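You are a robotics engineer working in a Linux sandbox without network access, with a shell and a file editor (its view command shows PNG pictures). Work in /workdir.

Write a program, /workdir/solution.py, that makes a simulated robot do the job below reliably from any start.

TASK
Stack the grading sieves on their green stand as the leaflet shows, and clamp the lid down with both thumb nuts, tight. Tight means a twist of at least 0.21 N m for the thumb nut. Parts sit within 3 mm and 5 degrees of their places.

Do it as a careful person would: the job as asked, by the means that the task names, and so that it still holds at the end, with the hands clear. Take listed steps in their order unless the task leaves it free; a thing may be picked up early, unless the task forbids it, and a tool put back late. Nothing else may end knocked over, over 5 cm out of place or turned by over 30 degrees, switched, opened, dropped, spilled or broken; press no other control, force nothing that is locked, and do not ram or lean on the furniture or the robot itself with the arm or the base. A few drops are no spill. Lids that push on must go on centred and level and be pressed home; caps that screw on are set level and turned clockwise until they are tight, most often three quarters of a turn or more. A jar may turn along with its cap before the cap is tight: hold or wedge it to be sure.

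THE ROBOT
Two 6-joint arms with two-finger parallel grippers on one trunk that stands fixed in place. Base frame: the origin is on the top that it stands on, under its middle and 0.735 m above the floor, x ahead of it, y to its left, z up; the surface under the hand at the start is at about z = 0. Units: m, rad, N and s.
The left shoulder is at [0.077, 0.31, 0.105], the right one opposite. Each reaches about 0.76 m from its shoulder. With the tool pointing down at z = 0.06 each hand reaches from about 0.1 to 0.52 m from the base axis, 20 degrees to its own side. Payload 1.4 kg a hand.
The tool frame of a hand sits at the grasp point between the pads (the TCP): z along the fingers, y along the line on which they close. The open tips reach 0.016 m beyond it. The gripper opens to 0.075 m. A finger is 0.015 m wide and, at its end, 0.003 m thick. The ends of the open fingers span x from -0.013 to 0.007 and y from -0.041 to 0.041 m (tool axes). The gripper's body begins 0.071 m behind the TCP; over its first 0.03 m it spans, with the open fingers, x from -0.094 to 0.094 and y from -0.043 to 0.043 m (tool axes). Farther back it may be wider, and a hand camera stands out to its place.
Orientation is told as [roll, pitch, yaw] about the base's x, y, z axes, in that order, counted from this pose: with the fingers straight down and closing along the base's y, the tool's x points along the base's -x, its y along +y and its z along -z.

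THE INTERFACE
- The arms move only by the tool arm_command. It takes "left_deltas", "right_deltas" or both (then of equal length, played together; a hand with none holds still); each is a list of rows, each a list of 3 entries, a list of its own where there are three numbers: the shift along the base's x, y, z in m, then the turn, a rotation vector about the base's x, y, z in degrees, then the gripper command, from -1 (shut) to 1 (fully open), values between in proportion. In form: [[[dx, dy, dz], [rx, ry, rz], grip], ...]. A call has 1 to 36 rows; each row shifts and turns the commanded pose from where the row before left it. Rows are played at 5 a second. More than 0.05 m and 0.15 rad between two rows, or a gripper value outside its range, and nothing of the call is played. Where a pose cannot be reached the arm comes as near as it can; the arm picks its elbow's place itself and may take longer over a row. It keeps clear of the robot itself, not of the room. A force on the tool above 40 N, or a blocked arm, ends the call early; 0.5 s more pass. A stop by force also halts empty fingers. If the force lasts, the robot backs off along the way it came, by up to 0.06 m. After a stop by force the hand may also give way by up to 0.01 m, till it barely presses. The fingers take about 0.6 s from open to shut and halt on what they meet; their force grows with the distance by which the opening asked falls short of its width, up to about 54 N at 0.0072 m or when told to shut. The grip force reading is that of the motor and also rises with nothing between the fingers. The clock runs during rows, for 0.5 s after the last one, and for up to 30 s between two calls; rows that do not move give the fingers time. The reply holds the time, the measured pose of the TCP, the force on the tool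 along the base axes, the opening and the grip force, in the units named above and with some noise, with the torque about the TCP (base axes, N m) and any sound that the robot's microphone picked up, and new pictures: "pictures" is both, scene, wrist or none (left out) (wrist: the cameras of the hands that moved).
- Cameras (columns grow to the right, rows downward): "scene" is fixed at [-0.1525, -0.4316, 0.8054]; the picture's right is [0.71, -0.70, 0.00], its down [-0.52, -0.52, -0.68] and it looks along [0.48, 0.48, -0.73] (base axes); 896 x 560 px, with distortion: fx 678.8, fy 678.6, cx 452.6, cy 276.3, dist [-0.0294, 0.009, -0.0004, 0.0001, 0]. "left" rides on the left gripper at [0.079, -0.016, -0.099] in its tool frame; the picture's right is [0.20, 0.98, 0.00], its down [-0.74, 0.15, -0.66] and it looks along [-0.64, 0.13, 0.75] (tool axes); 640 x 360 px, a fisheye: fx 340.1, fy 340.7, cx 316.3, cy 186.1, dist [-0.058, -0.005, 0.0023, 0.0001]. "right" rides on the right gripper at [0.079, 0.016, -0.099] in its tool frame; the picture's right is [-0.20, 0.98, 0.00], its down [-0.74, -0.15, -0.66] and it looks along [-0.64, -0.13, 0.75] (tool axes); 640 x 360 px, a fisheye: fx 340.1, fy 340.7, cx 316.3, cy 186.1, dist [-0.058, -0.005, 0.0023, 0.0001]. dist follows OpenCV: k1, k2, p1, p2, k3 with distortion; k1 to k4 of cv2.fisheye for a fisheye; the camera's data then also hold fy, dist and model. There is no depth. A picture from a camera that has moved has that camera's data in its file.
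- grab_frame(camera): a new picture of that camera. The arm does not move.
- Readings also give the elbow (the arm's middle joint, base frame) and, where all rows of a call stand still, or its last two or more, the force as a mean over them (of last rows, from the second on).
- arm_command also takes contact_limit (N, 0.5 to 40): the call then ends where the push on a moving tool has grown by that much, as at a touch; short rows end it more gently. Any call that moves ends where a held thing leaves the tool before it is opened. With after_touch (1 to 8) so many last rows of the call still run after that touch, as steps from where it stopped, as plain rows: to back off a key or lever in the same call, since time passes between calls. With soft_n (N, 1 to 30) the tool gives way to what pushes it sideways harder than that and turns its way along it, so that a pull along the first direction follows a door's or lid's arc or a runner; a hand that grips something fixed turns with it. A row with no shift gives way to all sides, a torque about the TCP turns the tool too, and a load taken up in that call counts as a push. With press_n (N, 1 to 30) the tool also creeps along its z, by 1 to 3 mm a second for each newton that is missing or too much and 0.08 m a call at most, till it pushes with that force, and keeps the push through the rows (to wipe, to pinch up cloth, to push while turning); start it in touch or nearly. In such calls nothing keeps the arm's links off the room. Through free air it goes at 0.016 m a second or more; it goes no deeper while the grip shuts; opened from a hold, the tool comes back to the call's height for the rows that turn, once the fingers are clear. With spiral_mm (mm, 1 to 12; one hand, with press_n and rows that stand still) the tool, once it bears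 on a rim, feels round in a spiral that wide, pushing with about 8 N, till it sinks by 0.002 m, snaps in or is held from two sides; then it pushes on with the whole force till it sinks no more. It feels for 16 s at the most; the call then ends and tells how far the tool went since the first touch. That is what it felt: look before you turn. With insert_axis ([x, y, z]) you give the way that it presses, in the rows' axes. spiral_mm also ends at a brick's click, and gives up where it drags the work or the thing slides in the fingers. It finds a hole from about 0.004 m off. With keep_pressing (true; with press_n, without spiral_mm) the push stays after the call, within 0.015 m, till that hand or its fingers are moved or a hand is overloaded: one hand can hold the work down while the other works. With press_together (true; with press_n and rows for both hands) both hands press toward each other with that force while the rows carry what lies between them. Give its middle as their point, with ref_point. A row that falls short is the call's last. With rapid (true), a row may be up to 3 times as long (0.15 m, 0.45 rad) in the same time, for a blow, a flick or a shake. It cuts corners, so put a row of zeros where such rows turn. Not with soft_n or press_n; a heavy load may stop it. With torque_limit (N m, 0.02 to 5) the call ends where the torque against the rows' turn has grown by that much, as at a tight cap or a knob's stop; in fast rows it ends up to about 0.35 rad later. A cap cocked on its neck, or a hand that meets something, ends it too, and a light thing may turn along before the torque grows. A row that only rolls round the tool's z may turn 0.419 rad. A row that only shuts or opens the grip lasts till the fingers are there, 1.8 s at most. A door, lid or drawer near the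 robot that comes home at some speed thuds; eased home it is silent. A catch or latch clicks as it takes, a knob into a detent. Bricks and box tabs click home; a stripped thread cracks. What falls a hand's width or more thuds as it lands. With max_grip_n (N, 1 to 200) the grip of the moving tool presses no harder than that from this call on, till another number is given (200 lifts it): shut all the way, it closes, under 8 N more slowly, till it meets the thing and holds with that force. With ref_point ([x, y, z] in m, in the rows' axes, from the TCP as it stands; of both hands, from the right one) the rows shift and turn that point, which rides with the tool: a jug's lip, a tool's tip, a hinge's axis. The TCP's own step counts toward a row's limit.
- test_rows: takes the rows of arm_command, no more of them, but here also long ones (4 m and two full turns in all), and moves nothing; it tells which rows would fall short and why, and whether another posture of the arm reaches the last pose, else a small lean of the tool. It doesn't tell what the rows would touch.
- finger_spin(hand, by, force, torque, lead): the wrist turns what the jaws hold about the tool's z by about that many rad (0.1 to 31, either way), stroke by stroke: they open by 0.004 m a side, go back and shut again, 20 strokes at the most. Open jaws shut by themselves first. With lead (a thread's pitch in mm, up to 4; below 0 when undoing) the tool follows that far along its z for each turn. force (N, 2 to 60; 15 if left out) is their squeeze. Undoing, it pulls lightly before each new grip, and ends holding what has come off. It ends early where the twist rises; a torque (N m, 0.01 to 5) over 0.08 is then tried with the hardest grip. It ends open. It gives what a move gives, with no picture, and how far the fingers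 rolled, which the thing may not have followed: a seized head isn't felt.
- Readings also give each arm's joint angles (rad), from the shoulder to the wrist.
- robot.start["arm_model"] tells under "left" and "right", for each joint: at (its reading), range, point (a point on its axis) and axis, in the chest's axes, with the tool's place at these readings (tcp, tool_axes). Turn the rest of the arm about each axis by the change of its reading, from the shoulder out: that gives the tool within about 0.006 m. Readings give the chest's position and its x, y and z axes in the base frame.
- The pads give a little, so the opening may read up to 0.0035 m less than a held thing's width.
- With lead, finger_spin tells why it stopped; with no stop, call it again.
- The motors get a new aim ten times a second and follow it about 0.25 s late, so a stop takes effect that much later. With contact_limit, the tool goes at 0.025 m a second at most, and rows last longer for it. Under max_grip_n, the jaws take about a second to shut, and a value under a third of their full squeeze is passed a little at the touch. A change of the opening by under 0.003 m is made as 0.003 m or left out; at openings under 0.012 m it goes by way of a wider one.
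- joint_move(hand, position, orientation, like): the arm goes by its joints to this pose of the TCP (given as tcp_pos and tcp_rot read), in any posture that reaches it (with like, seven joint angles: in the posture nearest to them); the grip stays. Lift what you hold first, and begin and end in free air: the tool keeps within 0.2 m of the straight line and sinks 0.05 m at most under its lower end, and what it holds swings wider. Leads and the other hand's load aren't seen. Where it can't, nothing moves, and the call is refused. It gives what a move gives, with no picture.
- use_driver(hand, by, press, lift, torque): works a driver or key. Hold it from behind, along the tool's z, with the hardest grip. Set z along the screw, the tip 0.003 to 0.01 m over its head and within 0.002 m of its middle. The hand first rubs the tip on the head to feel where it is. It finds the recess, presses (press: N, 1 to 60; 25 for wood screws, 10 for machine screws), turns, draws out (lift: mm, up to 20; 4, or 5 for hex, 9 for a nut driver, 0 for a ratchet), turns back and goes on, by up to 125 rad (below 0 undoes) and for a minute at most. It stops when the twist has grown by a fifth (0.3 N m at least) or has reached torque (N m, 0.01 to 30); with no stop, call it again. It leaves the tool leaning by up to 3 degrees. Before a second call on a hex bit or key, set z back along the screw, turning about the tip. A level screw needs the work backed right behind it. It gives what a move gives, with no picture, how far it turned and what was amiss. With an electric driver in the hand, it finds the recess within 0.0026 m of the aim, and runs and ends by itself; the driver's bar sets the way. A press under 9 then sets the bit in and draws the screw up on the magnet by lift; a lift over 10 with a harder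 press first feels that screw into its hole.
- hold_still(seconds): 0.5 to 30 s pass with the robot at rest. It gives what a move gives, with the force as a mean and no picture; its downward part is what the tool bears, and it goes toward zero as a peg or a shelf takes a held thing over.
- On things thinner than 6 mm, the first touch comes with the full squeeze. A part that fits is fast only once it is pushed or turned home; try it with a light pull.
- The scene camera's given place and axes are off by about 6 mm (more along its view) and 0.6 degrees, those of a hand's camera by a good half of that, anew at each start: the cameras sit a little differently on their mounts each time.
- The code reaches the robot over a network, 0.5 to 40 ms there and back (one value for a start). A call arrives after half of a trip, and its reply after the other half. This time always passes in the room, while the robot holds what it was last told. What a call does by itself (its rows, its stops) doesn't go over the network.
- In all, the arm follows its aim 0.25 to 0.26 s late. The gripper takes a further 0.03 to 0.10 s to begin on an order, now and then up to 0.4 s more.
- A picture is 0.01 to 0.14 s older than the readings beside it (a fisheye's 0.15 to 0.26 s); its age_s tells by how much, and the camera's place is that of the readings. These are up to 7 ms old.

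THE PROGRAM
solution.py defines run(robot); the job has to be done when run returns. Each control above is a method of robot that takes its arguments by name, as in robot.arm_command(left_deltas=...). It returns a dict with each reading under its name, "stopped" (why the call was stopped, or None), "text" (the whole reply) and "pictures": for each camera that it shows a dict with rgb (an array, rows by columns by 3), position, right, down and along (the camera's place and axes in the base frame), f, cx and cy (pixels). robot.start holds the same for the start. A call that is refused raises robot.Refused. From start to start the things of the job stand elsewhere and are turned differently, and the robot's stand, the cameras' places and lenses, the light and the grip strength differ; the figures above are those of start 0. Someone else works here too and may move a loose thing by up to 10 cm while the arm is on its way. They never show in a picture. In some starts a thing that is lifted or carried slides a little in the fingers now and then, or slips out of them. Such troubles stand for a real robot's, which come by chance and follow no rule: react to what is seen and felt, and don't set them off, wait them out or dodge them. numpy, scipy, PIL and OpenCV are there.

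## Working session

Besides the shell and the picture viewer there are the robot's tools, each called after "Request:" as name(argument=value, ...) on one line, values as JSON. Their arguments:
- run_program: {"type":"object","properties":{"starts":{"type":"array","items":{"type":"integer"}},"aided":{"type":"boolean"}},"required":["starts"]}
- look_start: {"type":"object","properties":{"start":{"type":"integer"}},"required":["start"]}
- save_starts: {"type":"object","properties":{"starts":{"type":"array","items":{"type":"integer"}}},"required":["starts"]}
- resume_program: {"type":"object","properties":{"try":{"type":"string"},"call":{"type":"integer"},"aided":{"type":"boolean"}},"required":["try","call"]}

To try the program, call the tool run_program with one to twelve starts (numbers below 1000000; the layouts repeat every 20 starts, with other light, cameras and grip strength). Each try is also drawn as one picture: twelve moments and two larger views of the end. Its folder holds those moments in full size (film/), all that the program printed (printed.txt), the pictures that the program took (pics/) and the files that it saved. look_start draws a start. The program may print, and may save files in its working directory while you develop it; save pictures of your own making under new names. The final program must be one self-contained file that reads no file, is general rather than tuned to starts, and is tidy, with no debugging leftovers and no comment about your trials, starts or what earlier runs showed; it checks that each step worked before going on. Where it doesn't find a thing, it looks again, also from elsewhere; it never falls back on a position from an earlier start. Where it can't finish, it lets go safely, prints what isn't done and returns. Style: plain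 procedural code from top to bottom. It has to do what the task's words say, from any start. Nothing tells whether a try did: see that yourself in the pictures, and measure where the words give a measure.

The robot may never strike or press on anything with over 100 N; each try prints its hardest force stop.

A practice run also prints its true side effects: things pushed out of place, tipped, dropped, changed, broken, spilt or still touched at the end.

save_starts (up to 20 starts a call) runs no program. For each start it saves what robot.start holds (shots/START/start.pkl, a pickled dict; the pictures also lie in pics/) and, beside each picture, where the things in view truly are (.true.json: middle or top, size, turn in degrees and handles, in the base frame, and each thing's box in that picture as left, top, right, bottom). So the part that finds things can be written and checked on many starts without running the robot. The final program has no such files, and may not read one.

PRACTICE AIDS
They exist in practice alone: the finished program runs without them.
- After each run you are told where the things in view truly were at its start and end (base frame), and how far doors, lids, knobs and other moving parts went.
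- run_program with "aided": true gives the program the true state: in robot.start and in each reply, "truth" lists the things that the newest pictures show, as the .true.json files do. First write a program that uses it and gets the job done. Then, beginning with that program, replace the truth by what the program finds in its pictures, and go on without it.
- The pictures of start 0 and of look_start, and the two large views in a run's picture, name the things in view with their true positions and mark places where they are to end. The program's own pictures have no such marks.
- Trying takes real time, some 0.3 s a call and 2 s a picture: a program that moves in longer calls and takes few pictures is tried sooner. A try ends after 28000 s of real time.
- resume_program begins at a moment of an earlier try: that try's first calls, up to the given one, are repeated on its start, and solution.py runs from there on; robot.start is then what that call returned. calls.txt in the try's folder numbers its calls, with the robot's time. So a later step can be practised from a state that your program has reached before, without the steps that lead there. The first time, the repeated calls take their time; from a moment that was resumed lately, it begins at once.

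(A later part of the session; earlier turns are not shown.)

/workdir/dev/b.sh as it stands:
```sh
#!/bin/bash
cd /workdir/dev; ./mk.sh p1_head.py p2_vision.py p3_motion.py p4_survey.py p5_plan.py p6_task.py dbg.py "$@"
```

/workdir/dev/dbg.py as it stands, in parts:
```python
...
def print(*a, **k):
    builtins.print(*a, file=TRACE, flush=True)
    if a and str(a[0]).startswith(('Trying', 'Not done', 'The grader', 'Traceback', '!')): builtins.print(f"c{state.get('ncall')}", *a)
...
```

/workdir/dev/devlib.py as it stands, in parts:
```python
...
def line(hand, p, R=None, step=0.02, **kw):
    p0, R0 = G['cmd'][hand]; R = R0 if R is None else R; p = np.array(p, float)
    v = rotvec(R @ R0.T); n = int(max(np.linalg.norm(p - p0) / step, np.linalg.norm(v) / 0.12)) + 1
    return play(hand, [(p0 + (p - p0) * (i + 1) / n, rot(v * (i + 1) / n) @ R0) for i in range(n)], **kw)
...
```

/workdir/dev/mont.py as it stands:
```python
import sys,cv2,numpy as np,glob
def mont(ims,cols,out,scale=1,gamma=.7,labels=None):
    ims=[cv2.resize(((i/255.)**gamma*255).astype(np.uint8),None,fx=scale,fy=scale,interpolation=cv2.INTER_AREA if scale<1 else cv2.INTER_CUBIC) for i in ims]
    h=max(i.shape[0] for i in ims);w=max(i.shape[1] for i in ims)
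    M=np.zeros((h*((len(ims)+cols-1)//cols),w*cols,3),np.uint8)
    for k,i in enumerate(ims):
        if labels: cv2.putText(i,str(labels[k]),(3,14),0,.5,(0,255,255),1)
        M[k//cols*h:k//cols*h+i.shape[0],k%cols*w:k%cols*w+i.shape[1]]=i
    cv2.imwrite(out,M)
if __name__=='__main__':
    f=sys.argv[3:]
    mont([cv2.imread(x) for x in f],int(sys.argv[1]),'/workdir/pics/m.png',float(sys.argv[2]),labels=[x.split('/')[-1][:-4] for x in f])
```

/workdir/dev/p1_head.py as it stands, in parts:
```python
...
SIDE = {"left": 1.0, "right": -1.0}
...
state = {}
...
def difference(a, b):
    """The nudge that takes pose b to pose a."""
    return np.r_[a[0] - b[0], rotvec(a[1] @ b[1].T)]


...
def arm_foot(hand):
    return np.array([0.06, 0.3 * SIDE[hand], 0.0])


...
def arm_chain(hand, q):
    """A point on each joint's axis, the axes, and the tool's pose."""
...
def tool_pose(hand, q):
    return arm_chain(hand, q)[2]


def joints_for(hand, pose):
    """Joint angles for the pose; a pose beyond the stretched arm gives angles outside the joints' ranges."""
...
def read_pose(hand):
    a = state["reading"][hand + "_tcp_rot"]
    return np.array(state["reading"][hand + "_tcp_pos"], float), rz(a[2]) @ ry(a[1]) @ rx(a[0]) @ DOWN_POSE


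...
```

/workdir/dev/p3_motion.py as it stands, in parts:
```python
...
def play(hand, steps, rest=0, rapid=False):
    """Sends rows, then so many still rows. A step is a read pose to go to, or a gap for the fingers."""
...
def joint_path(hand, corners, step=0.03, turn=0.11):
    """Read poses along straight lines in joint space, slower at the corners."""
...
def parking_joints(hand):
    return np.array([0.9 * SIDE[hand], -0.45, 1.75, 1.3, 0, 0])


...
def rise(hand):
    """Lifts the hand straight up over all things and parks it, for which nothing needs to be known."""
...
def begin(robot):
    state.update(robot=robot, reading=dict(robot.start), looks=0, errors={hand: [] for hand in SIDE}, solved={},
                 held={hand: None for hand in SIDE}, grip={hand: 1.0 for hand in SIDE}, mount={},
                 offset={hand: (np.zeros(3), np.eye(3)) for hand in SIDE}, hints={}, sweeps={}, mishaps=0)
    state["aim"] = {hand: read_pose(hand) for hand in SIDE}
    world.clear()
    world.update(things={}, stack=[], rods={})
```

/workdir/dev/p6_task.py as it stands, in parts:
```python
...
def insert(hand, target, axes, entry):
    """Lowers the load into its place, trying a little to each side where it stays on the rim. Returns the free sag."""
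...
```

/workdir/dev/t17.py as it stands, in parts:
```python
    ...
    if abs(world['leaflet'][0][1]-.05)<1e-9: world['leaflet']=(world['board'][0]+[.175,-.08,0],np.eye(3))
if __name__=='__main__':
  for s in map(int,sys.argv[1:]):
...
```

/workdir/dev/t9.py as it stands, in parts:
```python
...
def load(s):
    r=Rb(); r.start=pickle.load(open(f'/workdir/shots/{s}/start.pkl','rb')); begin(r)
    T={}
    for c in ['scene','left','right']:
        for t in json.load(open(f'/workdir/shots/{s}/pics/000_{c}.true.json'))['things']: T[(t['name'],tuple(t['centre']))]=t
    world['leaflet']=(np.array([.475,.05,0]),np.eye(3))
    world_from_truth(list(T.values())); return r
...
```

View /workdir/pics/m.png

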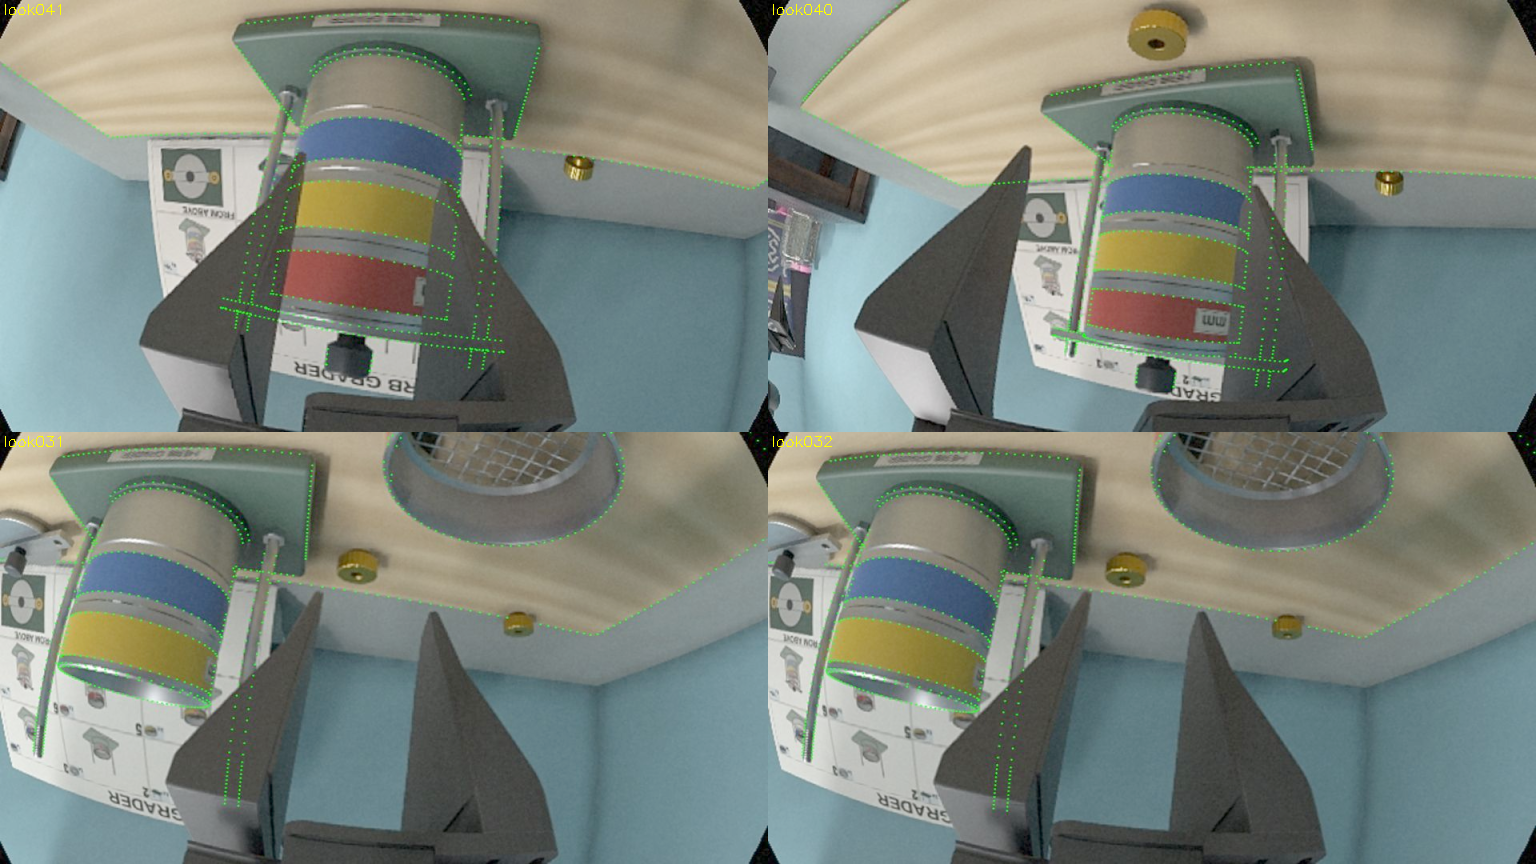

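```bash
cd /workdir; cat dev/ol.py; head -5 runs/020_start4/calls.txt | cut -c1-300; cat > /tmp/a.py <<'E'
import sys; sys.path.insert(0,'/workdir/dev')
import pickle, numpy as np
np.set_printoptions(precision=3, suppress=True, linewidth=200)
exec(open('/workdir/dev/p1_head.py').read())
for run, idx in (('020_start4',[29,31,32,34,35,37,39,42]),('020_start1',[40,41,43,45])):
    L = pickle.load(open(f'/workdir/runs/{run}/log.pkl','rb'))
    for i in idx:
        e = L[i]; s, r, w = e['snap']; state['reading'] = r; h = e['hand']
        d = difference(read_pose(h), s['aim'][h])
        print(run, i, 'aim', s['aim'][h][0], 'd', d[:3]*1e3, np.degrees(d[3:]), '\n    q aim', joints_for(h, s['aim'][h]), 'q', np.array(r[h+'_joint angles']), 'F', r[h+'_contact_force'])
E
python3 /tmp/a.py
```

```text
import sys,json,glob,os
for f in ('p1_head','p2_vision','p3_motion'): exec(open(f'/workdir/dev/{f}.py').read())
for f in ('p4_survey','p5_plan','p6_task'):
    if os.path.exists(f'/workdir/dev/{f}.py'): exec(open(f'/workdir/dev/{f}.py').read())
raw_look=look
exec(open('/workdir/dev/dbg.py').read().split('#RUNTIME')[0])
from mont import mont
def loadpic(f):
    p=json.load(open(f[:-4]+'.json')); p['rgb']=cv2.imread(f)[...,::-1].copy(); return p
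def loadlog(d):
    L=pickle.load(open(d+'/log.pkl','rb'))
    fs=sorted([f for f in glob.glob(d+'/pics/*.png') if 'scene' not in f and '/000_' not in f],key=lambda f:int(os.path.basename(f).split('_')[0]))
    for e,f in zip(L,fs[-len(L):]): e['pic']['rgb']=cv2.imread(f)[...,::-1].copy(); e['file']=f
    return L
def restore(e):
    s,r,w=copy.deepcopy(e['snap']);state.clear();state.update(s);state['reading']=r;world.clear();world.update(w)
def rundir(n): return glob.glob(f'/workdir/runs/{int(n):03d}_*')[0]
1 2.1 s arm_command
2 4.6 s arm_command
3 6.6 s arm_command
4 9.7 s arm_command
5 12.9 s grab_frame
020_start4 29 aim [0.211 0.306 0.105] d [12.466  1.015 19.602] [ 0.486 -4.431 -0.14 ] 
    q aim [ 0.249 -0.782  2.411  1.078 -0.317 -0.51 ] q [-0.244 -0.794  0.     2.36   1.063  1.246 -0.503] F [-0.6, -0.2, 0.3]
020_start4 31 aim [0.231 0.315 0.104] d [10.625  1.325 18.579] [ 1.878 -3.404  0.184] 
    q aim [ 0.159 -0.722  2.405  0.963 -0.106 -0.12 ] q [-0.129 -0.731  0.     2.354  0.956  1.503 -0.103] F [-0.4, 0.9, 0.1]
020_start4 32 aim [0.229 0.314 0.057] d [12.114  2.669 62.653] [ 1.7   -3.758  0.566] 
    q aim [ 0.153 -0.736  2.593  0.794 -0.103 -0.122] q [-0.129 -0.737  0.     2.367  0.949  1.503 -0.103] F [0.3, 0.2, -0.2]
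020_start4 34 aim [0.208 0.322 0.106] d [17.534 -2.026 78.72 ] [-0.227 -3.807 -1.573] 
    q aim [ 0.442 -0.698  2.373  1.167 -0.459 -0.877] q [-0.417 -0.609  0.     2.039  1.351  1.08  -0.869] F [-1.1, 0.2, 0.4]
020_start4 35 aim [0.206 0.322 0.059] d [18.634 -3.213 78.53 ] [-0.649 -3.757 -2.209] 
    q aim [ 0.439 -0.719  2.565  0.997 -0.45  -0.871] q [-0.412 -0.668  0.     2.253  1.201  1.08  -0.869] F [0.5, 0.8, -0.4]
020_start4 37 aim [0.225 0.411 0.105] d [17.121 -1.896 78.725] [ 2.119 -3.303 -1.573] 
    q aim [ 0.742 -0.57   2.34   0.927 -0.3   -0.484] q [-0.681 -0.531  0.     2.028  1.122  1.278 -0.449] F [0.3, 0.5, 0.8]
020_start4 39 aim [0.223 0.315 0.106] d [17.333 -1.865 80.03 ] [ 0.505 -3.593 -1.878] 
    q aim [ 0.161 -0.57   2.302  1.096 -0.145 -0.301] q [-0.136 -0.496  0.     1.953  1.307  1.424 -0.307] F [1.2, -0.5, 0.6]
020_start4 42 aim [0.256 0.32  0.103] d [17.785 -2.598 79.076] [ 2.707 -2.083 -1.908] 
    q aim [ 0.011 -0.578  2.345  0.928  0.226  0.465] q [ 0.042 -0.489  0.     1.998  1.15   1.848  0.463] F [0.9, 1.3, 0.2]
020_start1 40 aim [0.196 0.198 0.075] d [ 5.55  -3.029 48.637] [-0.97  -0.361  2.45 ] 
    q aim [-0.627 -0.856  2.586  0.819 -0.016  0.004] q [ 0.625 -0.808  0.     2.386  0.955  1.569  0.042] F [0.3, -0.7, -0.1]
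020_start1 41 aim [0.232 0.175 0.09 ] d [ 3.954 -3.011 45.247] [-0.552 -0.73   1.945] 
    q aim [-0.711 -0.63   2.458  0.737  0.187  0.317] q [ 0.723 -0.606  0.     2.274  0.888  1.784  0.356] F [0.2, 0.7, -0.7]
020_start1 43 aim [0.233 0.173 0.091] d [ 4.195 -3.134 46.173] [-0.75  -0.567  2.248] 
    q aim [-0.73  -0.619  2.451  0.74   0.208  0.325] q [ 0.737 -0.593  0.     2.262  0.897  1.801  0.367] F [-0.2, -0.8, 0.0]
020_start1 45 aim [0.233 0.175 0.09 ] d [ 4.693 -3.284 45.406] [-0.974 -0.237  2.062] 
    q aim [-0.655 -0.666  2.481  0.707  0.069  0.118] q [ 0.654 -0.637  0.     2.295  0.853  1.651  0.154] F [0.9, 0.8, -0.9]
```

```bash
cd /workdir; cat > dev/e11.py <<'E'


def run(robot):
    begin(robot)
    for hand in SIDE:
        rise(hand)
    hand = 'left'
    q0 = np.array([0.0, -0.3, 1.8, 1.2, 0, 0])
    play(hand, joint_path(hand, [joints_for(hand, state['aim'][hand]), q0]), rest=3)
    def rows_for(poses):
        rows, a = [], state['aim'][hand]
        for p in poses:
            m = difference(p, a); a = p
            rows.append([m[:3].tolist(), np.degrees(m[3:]).tolist(), 1.0])
        return rows
    for q in ([0.153,-0.736,2.593,0.794,-0.103,-0.122], [-0.627,-0.856,2.586,0.819,0,0], [0,-0.2,2.6,0.3,0,0], [0,-1.0,2.6,1.3,0,0], [0,-0.5,2.8,-0.3,0,0], [0,-1.2,2.9,0.0,0,0]):
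        qs = [q0 + (np.array(q) - q0) * t for t in np.linspace(0, 1, 31)[1:]]
        r = robot.test_rows(left_deltas=rows_for([tool_pose(hand, x) for x in qs]))
        builtins.print(q, {k: v for k, v in r.items() if k not in ('text',) and not k.startswith(('left_', 'right_', 'chest'))}, '\n', r['text'][:900])
    q = np.array([0.153,-0.736,2.593,0.794,-0.103,-0.122])
    rows = rows_for([tool_pose(hand, q0 + (q - q0) * t) for t in np.linspace(0, 1, 31)[1:]])
    r = robot.arm_command(left_deltas=rows)
    builtins.print(r['text'], list(r))
E
dev/b.sh e11.py
```

```text
(no output)
```

Request:
run_program(starts=[2], aided=true)

```text
start 2: the program ran to its end; ended at 18 s after 12 calls; force stops 0; side effects: none; picture: runs/021_start2/film.png
truly, at the start (base frame, m): catch pan middle [0.231, -0.124, 0.03], turned -90.0 degrees; fine sieve middle [0.348, 0.376, 0.03], turned -95.0 degrees; medium sieve middle [0.24, -0.263, 0.03], turned 142.0 degrees; coarse sieve middle [0.231, 0.216, 0.03], turned -90.0 degrees; clamp lid middle [0.391, -0.159, 0.03], turned -78.0 degrees; thumb nut middle [0.23, 0.132, 0.018], turned -145.0 degrees; thumb nut middle [0.491, 0.232, 0.009], turned -175.0 degrees; sieve leaflet middle [0.571, -0.107, 0.133], turned -89.0 degrees; sieve stand middle [0.341, 0.046, 0.101], turned -90.0 degrees; sieve work board middle [0.301, 0.046, 0.005], turned -90.0 degrees
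truly, at the end (base frame, m): catch pan middle [0.231, -0.124, 0.03], turned -90.0 degrees; fine sieve middle [0.348, 0.376, 0.03], turned -95.0 degrees; medium sieve middle [0.24, -0.263, 0.03], turned 142.0 degrees; coarse sieve middle [0.231, 0.216, 0.03], turned -90.0 degrees; clamp lid middle [0.391, -0.159, 0.03], turned -78.0 degrees; thumb nut middle [0.23, 0.132, 0.018], turned -145.0 degrees; thumb nut middle [0.491, 0.232, 0.009], turned -175.0 degrees; sieve work board middle [0.301, 0.046, 0.005], turned -90.0 degrees; sieve stand middle [0.341, 0.046, 0.101], turned -90.0 degrees
95.0, 'tilt': 0, 'foot_top_z': [0.009, 0.051]}, {'name': 'medium sieve', 'centre': [0.24, -0.263, 0.03], 'size': [0.101, 0.101, 0.042], 'yaw': 142.0, 'tilt': 0, 'foot_top_z': [0.009, 0.051]}, {'name': 'coarse sieve', 'centre': [0.231, 0.216, 0.03], 'size': [0.101, 0.101, 0.042], 'yaw': -90.0, 'tilt': 0, 'foot_top_z': [0.009, 0.051]}, {'name': 'clamp lid', 'centre': [0.391, -0.159, 0.03], 'size': [0.166, 0.101, 0.041], 'yaw': -78.0, 'tilt': 0, 'foot_top_z': [0.009, 0.05]}, {'name': 'thumb nut', 'centre': [0.23, 0.132, 0.018], 'size': [0.03, 0.03, 0.018], 'yaw': -145.0, 'tilt': 0, 'foot_top_z': [0.009, 0.027]}, {'name': 'thumb nut', 'centre': [0.491, 0.232, 0.009], 'size': [0.03, 0.03, 0.018], 'yaw': -175.0, 'tilt': 0, 'foot_top_z': [0.0, 0.018]}, {'name': 'sieve stand', 'centre': [0.341, 0.046, 0.101], 'size': [0.18, 0.125, 0.184], 'yaw': -90.0, 'tilt': 0, 'foot_top_z': [0.009, 0.194]}, {'name': 'sieve work board', 'centre': [0.301, 0.046, 0.005], 'size': [0.8, 0.3, 0.009], 'yaw': -90.0, 'tilt': 0, 'foot_top_z': [0.0, 0.009]}], 'pictures': {}} 
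 every row is in reach
t: 18.4
left_tcp_pos: [0.2489, 0.3127, 0.0977]
left_tcp_rot: [-0.028, -0.484, 0.014]
left_contact_force: [0.5, 0.6, 1.6]
left_wrist_torque: [0.0, 0.05, -0.03]
left_opening: 0.075
left_finger_force: 0.1
left_joint angles: [-0.112, -0.627, 0.0, 2.389, 0.899, 1.497, -0.086]
left_elbow: [-0.0742, 0.285, 0.3189]
left hand out of reach, approached as far as the arm can: row 23 (row 23: the arm would meet the robot's body; short by 0.004 m and 0.0 rad)
right_tcp_pos: [0.1919, -0.465, 0.2376]
right_tcp_rot: [-0.004, -0.541, -0.894]
right_contact_force: [0.3, 0.2, -0.3]
right_wrist_torque: [-0.02, -0.01, 0.0]
right_opening: 0.075
right_finger_force: 0.0
right_joint angles: [-0.894, -0.45, 0.0, 1.749, 1.3, 1.574, 0.0]
right_elbow: [0.0009, -0.2259, 0.343]
left joints allow a turn about the tool's z of: [2.094, -2.269]
chest position: [-0.0001, -0.0001, 0.1051]
chest axes: [[1.0, 0.0, 0.0], [0.0, 1.0, 0.0], [0.0, 0.0, 1.0]] ['stopped', 'text', 't', 'left_tcp_pos', 'left_tcp_rot', 'left_contact_force', 'left_wrist_torque', 'left_opening', 'left_finger_force', 'left_joint angles', 'left_elbow', 'left hand out of reach, approached as far as the arm can', 'right_tcp_pos', 'right_tcp_rot', 'right_contact_force', 'right_wrist_torque', 'right_opening', 'right_finger_force', 'right_joint angles', 'right_elbow', "left joints allow a turn about the tool's z of", 'chest position', 'chest axes', 'truth', 'pictures']
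```

```bash
cd /workdir; cat runs/021_start2/printed.txt | sed -e "s/'truth': \[.*\], 'pictures'/../" | cut -c1-700 | head -30
```

```text
[0.153, -0.736, 2.593, 0.794, -0.103, -0.122] {'stopped': None, 'left hand would fall short': "row 23, 24, 25, 26, 27, 28, 29, 30 (row 23: the arm would meet the robot's body; short by 0.004 m and 0.0 rad; no clear posture reaches the last pose from here; it does with the tool turned by [-0.332, 0.367, -0.192] rad about the base axes)", ..: {}} 
 left hand would fall short: row 23, 24, 25, 26, 27, 28, 29, 30 (row 23: the arm would meet the robot's body; short by 0.004 m and 0.0 rad; no clear posture reaches the last pose from here; it does with the tool turned by [-0.332, 0.367, -0.192] rad about the base axes)
[-0.627, -0.856, 2.586, 0.819, 0, 0] {'stopped': None, 'left hand would fall short': "row 24, 25, 26, 27, 28, 29, 30 (row 24: the arm would meet the robot's body; short by 0.006 m and 0.017 rad; no clear posture reaches the last pose from here; it does with the tool turned by [-0.035, 0.489, -0.209] rad about the base axes)", ..: {}} 
 left hand would fall short: row 24, 25, 26, 27, 28, 29, 30 (row 24: the arm would meet the robot's body; short by 0.006 m and 0.017 rad; no clear posture reaches the last pose from here; it does with the tool turned by [-0.035, 0.489, -0.209] rad about the base axes)
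[0, -0.2, 2.6, 0.3, 0, 0] {'stopped': None, 'every row is in reach': '', ..: {}} 
 every row is in reach
[0, -1.0, 2.6, 1.3, 0, 0] {'stopped': None, 'left hand would fall short': "row 20, 21, 22, 23, 24, 25, 26, 27, 28, 29, 30 (row 20: the arm would meet the robot's body; short by 0.006 m and 0.0 rad; no clear posture reaches the last pose from here)", ..: {}} 
 left hand would fall short: row 20, 21, 22, 23, 24, 25, 26, 27, 28, 29, 30 (row 20: the arm would meet the robot's body; short by 0.006 m and 0.0 rad; no clear posture reaches the last pose from here)
[0, -0.5, 2.8, -0.3, 0, 0] {'stopped': None, 'every row is in reach': '', ..: {}} 
 every row is in reach
[0, -1.2, 2.9, 0.0, 0, 0] {'stopped': None, 'every row is in reach': '', ..: {}} 
 every row is in reach
t: 18.4
left_tcp_pos: [0.2489, 0.3127, 0.0977]
left_tcp_rot: [-0.028, -0.484, 0.014]
left_contact_force: [0.5, 0.6, 1.6]
left_wrist_torque: [0.0, 0.05, -0.03]
left_opening: 0.075
left_finger_force: 0.1
left_joint angles: [-0.112, -0.627, 0.0, 2.389, 0.899, 1.497, -0.086]
left_elbow: [-0.0742, 0.285, 0.3189]
left hand out of reach, approached as far as the arm can: row 23 (row 23: the arm would meet the robot's body; short by 0.004 m and 0.0 rad)
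right_tcp_pos: [0.1919, -0.465, 0.2376]
right_tcp_rot: [-0.004, -0.541, -0.894]
right_contact_force: [0.3, 0.2, -0.3]
right_wrist_torque: [-0.02, -0.01, 0.0]
right_opening: 0.075
right_finger_force: 0.0
right_joint angles: [-0.894, -0.45, 0.0, 1.749, 1.3, 1.574, 0.0]
right_elbow: [0.0009, -0.2259, 0.343]
```

```bash
cd /workdir; cat > dev/e11.py <<'E'


def run(robot):
    import re
    begin(robot)
    for hand in SIDE:
        rise(hand)
    out = []
    rng = np.random.default_rng(int(abs(robot.start['left_tcp_pos'][0]) * 1e4))
    for hand, n in (('left', 450), ('right', 150)):
        q0 = np.array([0.0, -0.1, 1.6, 1.2, 0, 0])
        play(hand, joint_path(hand, [joints_for(hand, state['aim'][hand]), q0]), rest=3)
        def rows_for(poses):
            rows, a = [], state['aim'][hand]
            for p in poses:
                m = difference(p, a); a = p
                rows.append([m[:3].tolist(), np.degrees(m[3:]).tolist(), 1.0])
            return rows
        while n:
            q = rng.uniform([-1.9, -1.4, 1.6, -0.5, -1.2, -2.0], [1.5, 0.8, 3.0, 1.5, 1.2, 2.0]) * [SIDE[hand], 1, 1, 1, 1, 1]
            p, R = tool_pose(hand, q)
            if not (0 < p[2] < 0.25 and R[2, 2] < -0.2): continue
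            back = np.linalg.norm((p - R @ [0.044, 0, 0.12] - arm_foot(hand))[:2])
            if back > 0.15 and np.hypot(p[0], p[1]) > 0.17: continue
            n -= 1
            s = np.r_[q[0], -0.1, 1.4, 1.3, q[4], q[5]]
            qs = [q0 + (s - q0) * t for t in np.linspace(0, 1, 7)[1:]] + [s + (q - s) * t for t in np.linspace(0.3, 1, 30)]
            try:
                r = robot.test_rows(**{hand + '_deltas': rows_for([tool_pose(hand, x) for x in qs])})
                out.append((hand, np.array(qs), r['text']))
            except robot.Refused as e:
                builtins.print(e)
        park_q = parking_joints(hand)
        play(hand, joint_path(hand, [joints_for(hand, state['aim'][hand]), park_q]), rest=3)
    pickle.dump(out, open('reach.pkl', 'wb'))
E
dev/b.sh e11.py
```

```text
(no output)
```

Request:
run_program(starts=[2,3], aided=true)

```text
start 2: the program ran to its end; ended at 30 s after 608 calls; force stops 0; side effects: none; picture: runs/022_start2/film.png
truly, at the start (base frame, m): catch pan middle [0.231, -0.124, 0.03], turned -90.0 degrees; fine sieve middle [0.348, 0.376, 0.03], turned -95.0 degrees; medium sieve middle [0.24, -0.263, 0.03], turned 142.0 degrees; coarse sieve middle [0.231, 0.216, 0.03], turned -90.0 degrees; clamp lid middle [0.391, -0.159, 0.03], turned -78.0 degrees; thumb nut middle [0.23, 0.132, 0.018], turned -145.0 degrees; thumb nut middle [0.491, 0.232, 0.009], turned -175.0 degrees; sieve leaflet middle [0.571, -0.107, 0.133], turned -89.0 degrees; sieve stand middle [0.341, 0.046, 0.101], turned -90.0 degrees; sieve work board middle [0.301, 0.046, 0.005], turned -90.0 degrees
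truly, at the end (base frame, m): catch pan middle [0.231, -0.124, 0.03], turned -90.0 degrees; fine sieve middle [0.348, 0.376, 0.03], turned -95.0 degrees; medium sieve middle [0.24, -0.263, 0.03], turned 142.0 degrees; coarse sieve middle [0.231, 0.216, 0.03], turned -90.0 degrees; clamp lid middle [0.391, -0.159, 0.03], turned -78.0 degrees; thumb nut middle [0.23, 0.132, 0.018], turned -145.0 degrees; thumb nut middle [0.491, 0.232, 0.009], turned -175.0 degrees

start 3: the program ran to its end; ended at 39 s after 608 calls; force stops 0; side effects: none; picture: runs/022_start3/film.png
truly, at the start (base frame, m): catch pan middle [0.231, 0.026, 0.03], turned -90.0 degrees; fine sieve middle [0.381, 0.522, 0.03], turned 115.0 degrees; medium sieve middle [0.241, -0.105, 0.03], turned 95.0 degrees; coarse sieve middle [0.231, 0.366, 0.03], turned -90.0 degrees; clamp lid middle [0.36, -0.058, 0.03], turned 89.0 degrees; thumb nut middle [0.239, 0.485, 0.018], turned -177.0 degrees; thumb nut middle [0.425, 0.365, 0.018], turned 148.0 degrees; sieve work board middle [0.301, 0.196, 0.005], turned -90.0 degrees; sieve stand middle [0.341, 0.196, 0.101], turned -90.0 degrees
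truly, at the end (base frame, m): catch pan middle [0.231, 0.026, 0.03], turned -90.0 degrees; fine sieve middle [0.381, 0.522, 0.03], turned 115.0 degrees; medium sieve middle [0.241, -0.105, 0.03], turned 95.0 degrees; coarse sieve middle [0.231, 0.366, 0.03], turned -90.0 degrees; clamp lid middle [0.36, -0.058, 0.03], turned 89.0 degrees; thumb nut middle [0.239, 0.485, 0.018], turned -177.0 degrees; thumb nut middle [0.425, 0.365, 0.018], turned 148.0 degrees; sieve work board middle [0.301, 0.196, 0.005], turned -90.0 degrees; sieve stand middle [0.341, 0.196, 0.101], turned -90.0 degrees
```

```bash
cd /workdir; cat > dev/t19.py <<'E'
import pickle, re, collections, numpy as np
np.set_printoptions(precision=3, suppress=True, linewidth=200)
for f in ('p1_head','p2_vision','p3_motion'): exec(open(f'/workdir/dev/{f}.py').read())
D = sum((pickle.load(open(f'/workdir/runs/022_start{s}/reach.pkl','rb')) for s in (2,3)), [])
why = collections.Counter()
good, edge_ = [], []
for hand, qs, text in D:
    m = re.search(r'\(row (\d+): ([^;]*);', text)
    if not m:
        why[text[:40]] += 1; good += [(hand, q) for q in qs[8::3]] + [(hand, qs[-1])]; continue
    i = int(m[1]) - 1
    why[re.sub(r'[-\d.]+', '#', m[2])] += 1
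    if 'body' in m[2] or 'itself' in m[2]:
        edge_.append((hand, qs[max(i-1,0)], qs[i], i, m[2]))
    good += [(hand, q) for q in qs[8:max(i-1,8):3]]
if __name__ == '__main__':
    print(why); print(len(good), len(edge_), collections.Counter(e[3] for e in edge_))
E
python3 dev/t19.py
```

```text
Counter({"the arm would meet the robot's body": 729, 'every row is in reach': 471})
8740 729 Counter({5: 121, 30: 46, 31: 41, 27: 40, 24: 38, 35: 37, 6: 37, 25: 36, 29: 36, 33: 35, 28: 34, 32: 32, 22: 30, 26: 29, 34: 27, 20: 24, 23: 18, 21: 17, 4: 14, 18: 7, 19: 5, 12: 5, 13: 4, 17: 4, 16: 3, 15: 3, 9: 2, 8: 2, 11: 1, 10: 1})
```

```bash
cd /workdir; cat > /tmp/a.py <<'E'
exec(open('/workdir/dev/t19.py').read().replace("__name__ == '__main__'", "0"))
import matplotlib; matplotlib.use('Agg'); import matplotlib.pyplot as plt
fig, ax = plt.subplots(2, 3, figsize=(18, 11))
def feats(hand, q):
    pts, axes, (p, R) = arm_chain(hand, q)
    return p, R, pts
for k, (name, off) in enumerate((('tcp', [0,0,0]), ('body', [-0.044,0,-0.085]), ('wrist', [-0.044,0,-0.166]))):
    for S, c in (([(h, q) for h, q in good[::4]], 'g'), ([(e[0], e[2]) for e in edge_ if e[3] > 7], 'r'), ([(e[0], e[2]) for e in edge_ if e[3] <= 7], 'm')):
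        P = np.array([(lambda p, R: (p + R @ off) * [1, SIDE[h], 1])(*tool_pose(h, q)) for h, q in S])
        ax[0, k].plot(P[:, 0], P[:, 1], c + '.', ms=3); ax[0, k].set_aspect('equal'); ax[0,k].set_title(name)
        ax[1, k].plot(np.hypot(P[:, 0] - .06, P[:, 1] - .3), P[:, 2], c + '.', ms=3); ax[1, k].set_aspect('equal')
plt.tight_layout(); plt.savefig('/workdir/pics/m.png', dpi=80)
for e in [e for e in edge_ if e[3] <= 7][:12]: print(e[0], e[2], e[3])
E
python3 /tmp/a.py
```

```text
Traceback (most recent call last):
  File "/tmp/a.py", line 2, in <module>
    import matplotlib; matplotlib.use('Agg'); import matplotlib.pyplot as plt
    ^^^^^^^^^^^^^^^^^
ModuleNotFoundError: No module named 'matplotlib'
```

View /workdir/pics/m.png

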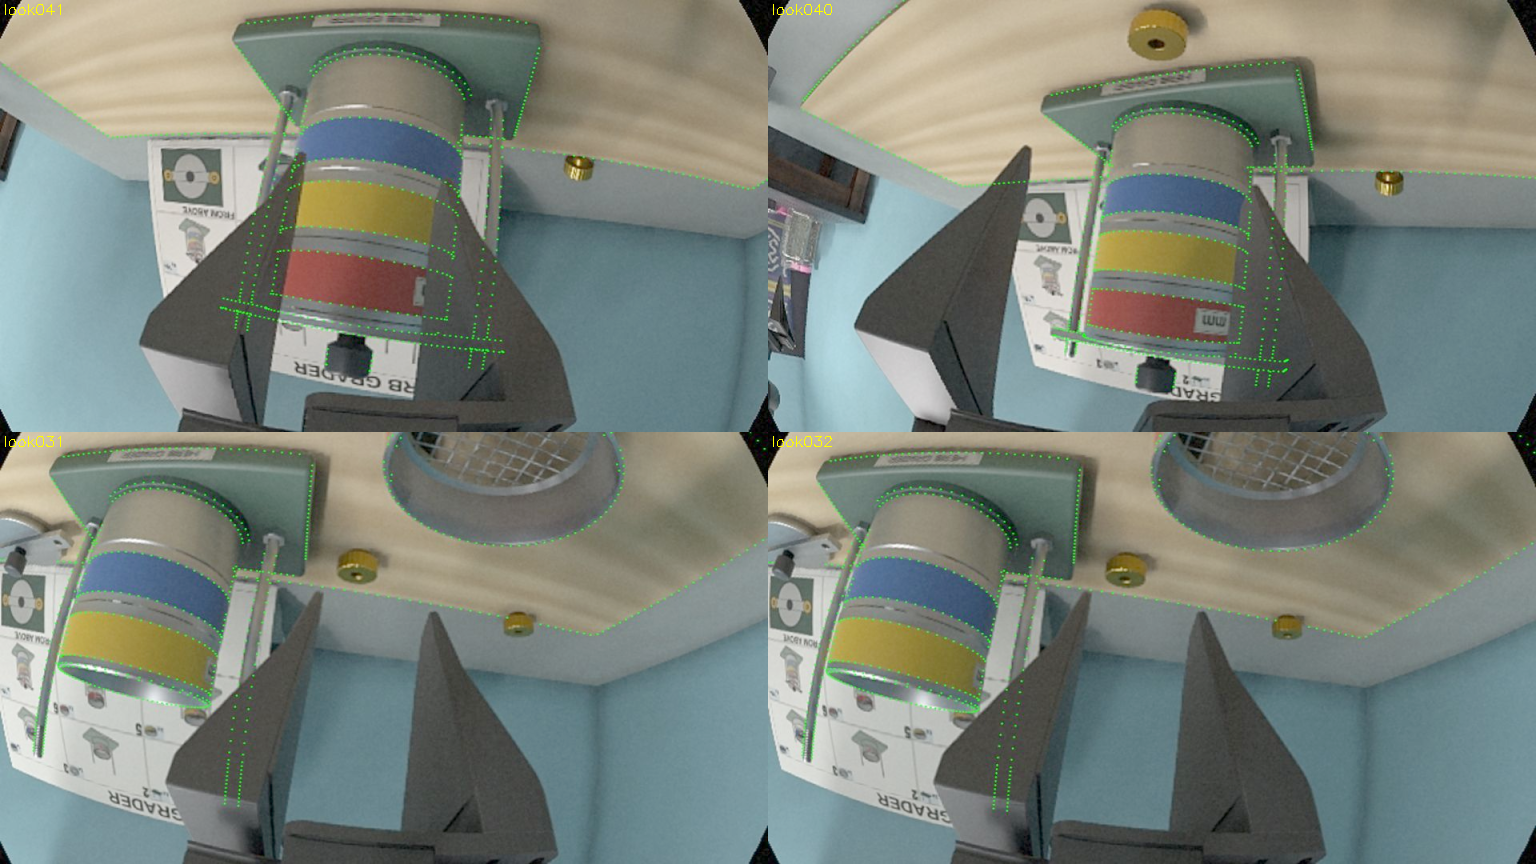

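```bash
cd /workdir; cat > /tmp/a.py <<'E'
exec(open('/workdir/dev/t19.py').read().replace("__name__ == '__main__'", "0"))
im = np.full((1000, 1500, 3), 255, np.uint8)
def dots(r, c, X, Y, col, x0, y0):
    for v in np.arange(-.2, .61, .1):
        cv2.line(im, (int(c*500+(v-x0)*800), r*500), (int(c*500+(v-x0)*800), r*500+499), (220,220,220)) if 0 <= (v-x0)*800 < 500 else 0
        cv2.line(im, (c*500, int(r*500+499-(v-y0)*800)), (c*500+499, int(r*500+499-(v-y0)*800)), (220,220,220)) if 0 <= (v-y0)*800 < 500 else 0
    for x, y in zip(X, Y):
        u, v = (x-x0)*800, 499-(y-y0)*800
        if 0 <= u < 500 and 0 <= v < 500: cv2.circle(im, (int(c*500+u), int(r*500+v)), 2, col, -1)
for k, (name, off) in enumerate((('tcp', [0,0,0]), ('body', [-0.044,0,-0.085]), ('wrist', [-0.044,0,-0.166]))):
    for S, c in (([(h, q) for h, q in good[::4]], (0,180,0)), ([(e[0], e[2]) for e in edge_ if e[3] > 7], (0,0,255)), ([(e[0], e[2]) for e in edge_ if e[3] <= 7], (255,0,255))):
        P = np.array([(lambda p, R: (p + R @ (np.array(off) * [-1,1,1])) * [1, SIDE[h], 1])(*tool_pose(h, q)) for h, q in S])
        dots(0, k, P[:,0], P[:,1], c, -0.2, -0.1); dots(1, k, np.hypot(P[:, 0] - .06, P[:, 1] - .3), P[:, 2], c, -0.1, -0.1)
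cv2.imwrite('/workdir/pics/m.png', im)
for e in [e for e in edge_ if e[3] <= 7][:12]: print(e[0], e[2], e[3])
p, R = tool_pose('left', np.array([0,0,1.57,1.57,0,0])); print(p, R, arm_chain('left', np.array([0,0,1.57,1.57,0,0]))[0])
E
python3 /tmp/a.py
```

```text
left [-1.663 -0.1    1.4    1.3   -1.033  0.268] 5
left [-1.333 -0.123  1.731  1.292 -0.912  1.96 ] 6
left [-1.848 -0.1    1.4    1.3   -0.093 -0.15 ] 5
left [-1.692 -0.1    1.4    1.3    0.068  1.448] 5
left [-1.803 -0.1    1.4    1.3    0.247  1.455] 5
left [-1.639 -0.1    1.4    1.3   -0.721  0.496] 5
left [-1.803 -0.1    1.4    1.3    0.417  1.455] 5
left [-1.518 -0.1    1.4    1.3   -0.93   1.876] 5
left [-1.5   -0.1    1.4    1.3   -0.857  0.558] 5
left [-1.683 -0.1    1.4    1.3   -0.25   1.197] 5
left [-1.859 -0.1    1.4    1.3    0.731  1.594] 5
left [-1.456 -0.015  1.545  1.344 -1.173 -0.768] 6
[0.281 0.3   0.189] [[-1.     0.     0.002]
 [ 0.     1.     0.   ]
 [-0.002  0.    -1.   ]] [[0.06  0.3   0.   ]
 [0.08  0.3   0.105]
 [0.08  0.3   0.369]
 [0.325 0.3   0.429]
 [0.325 0.3   0.355]
 [0.325 0.3   0.355]]
```

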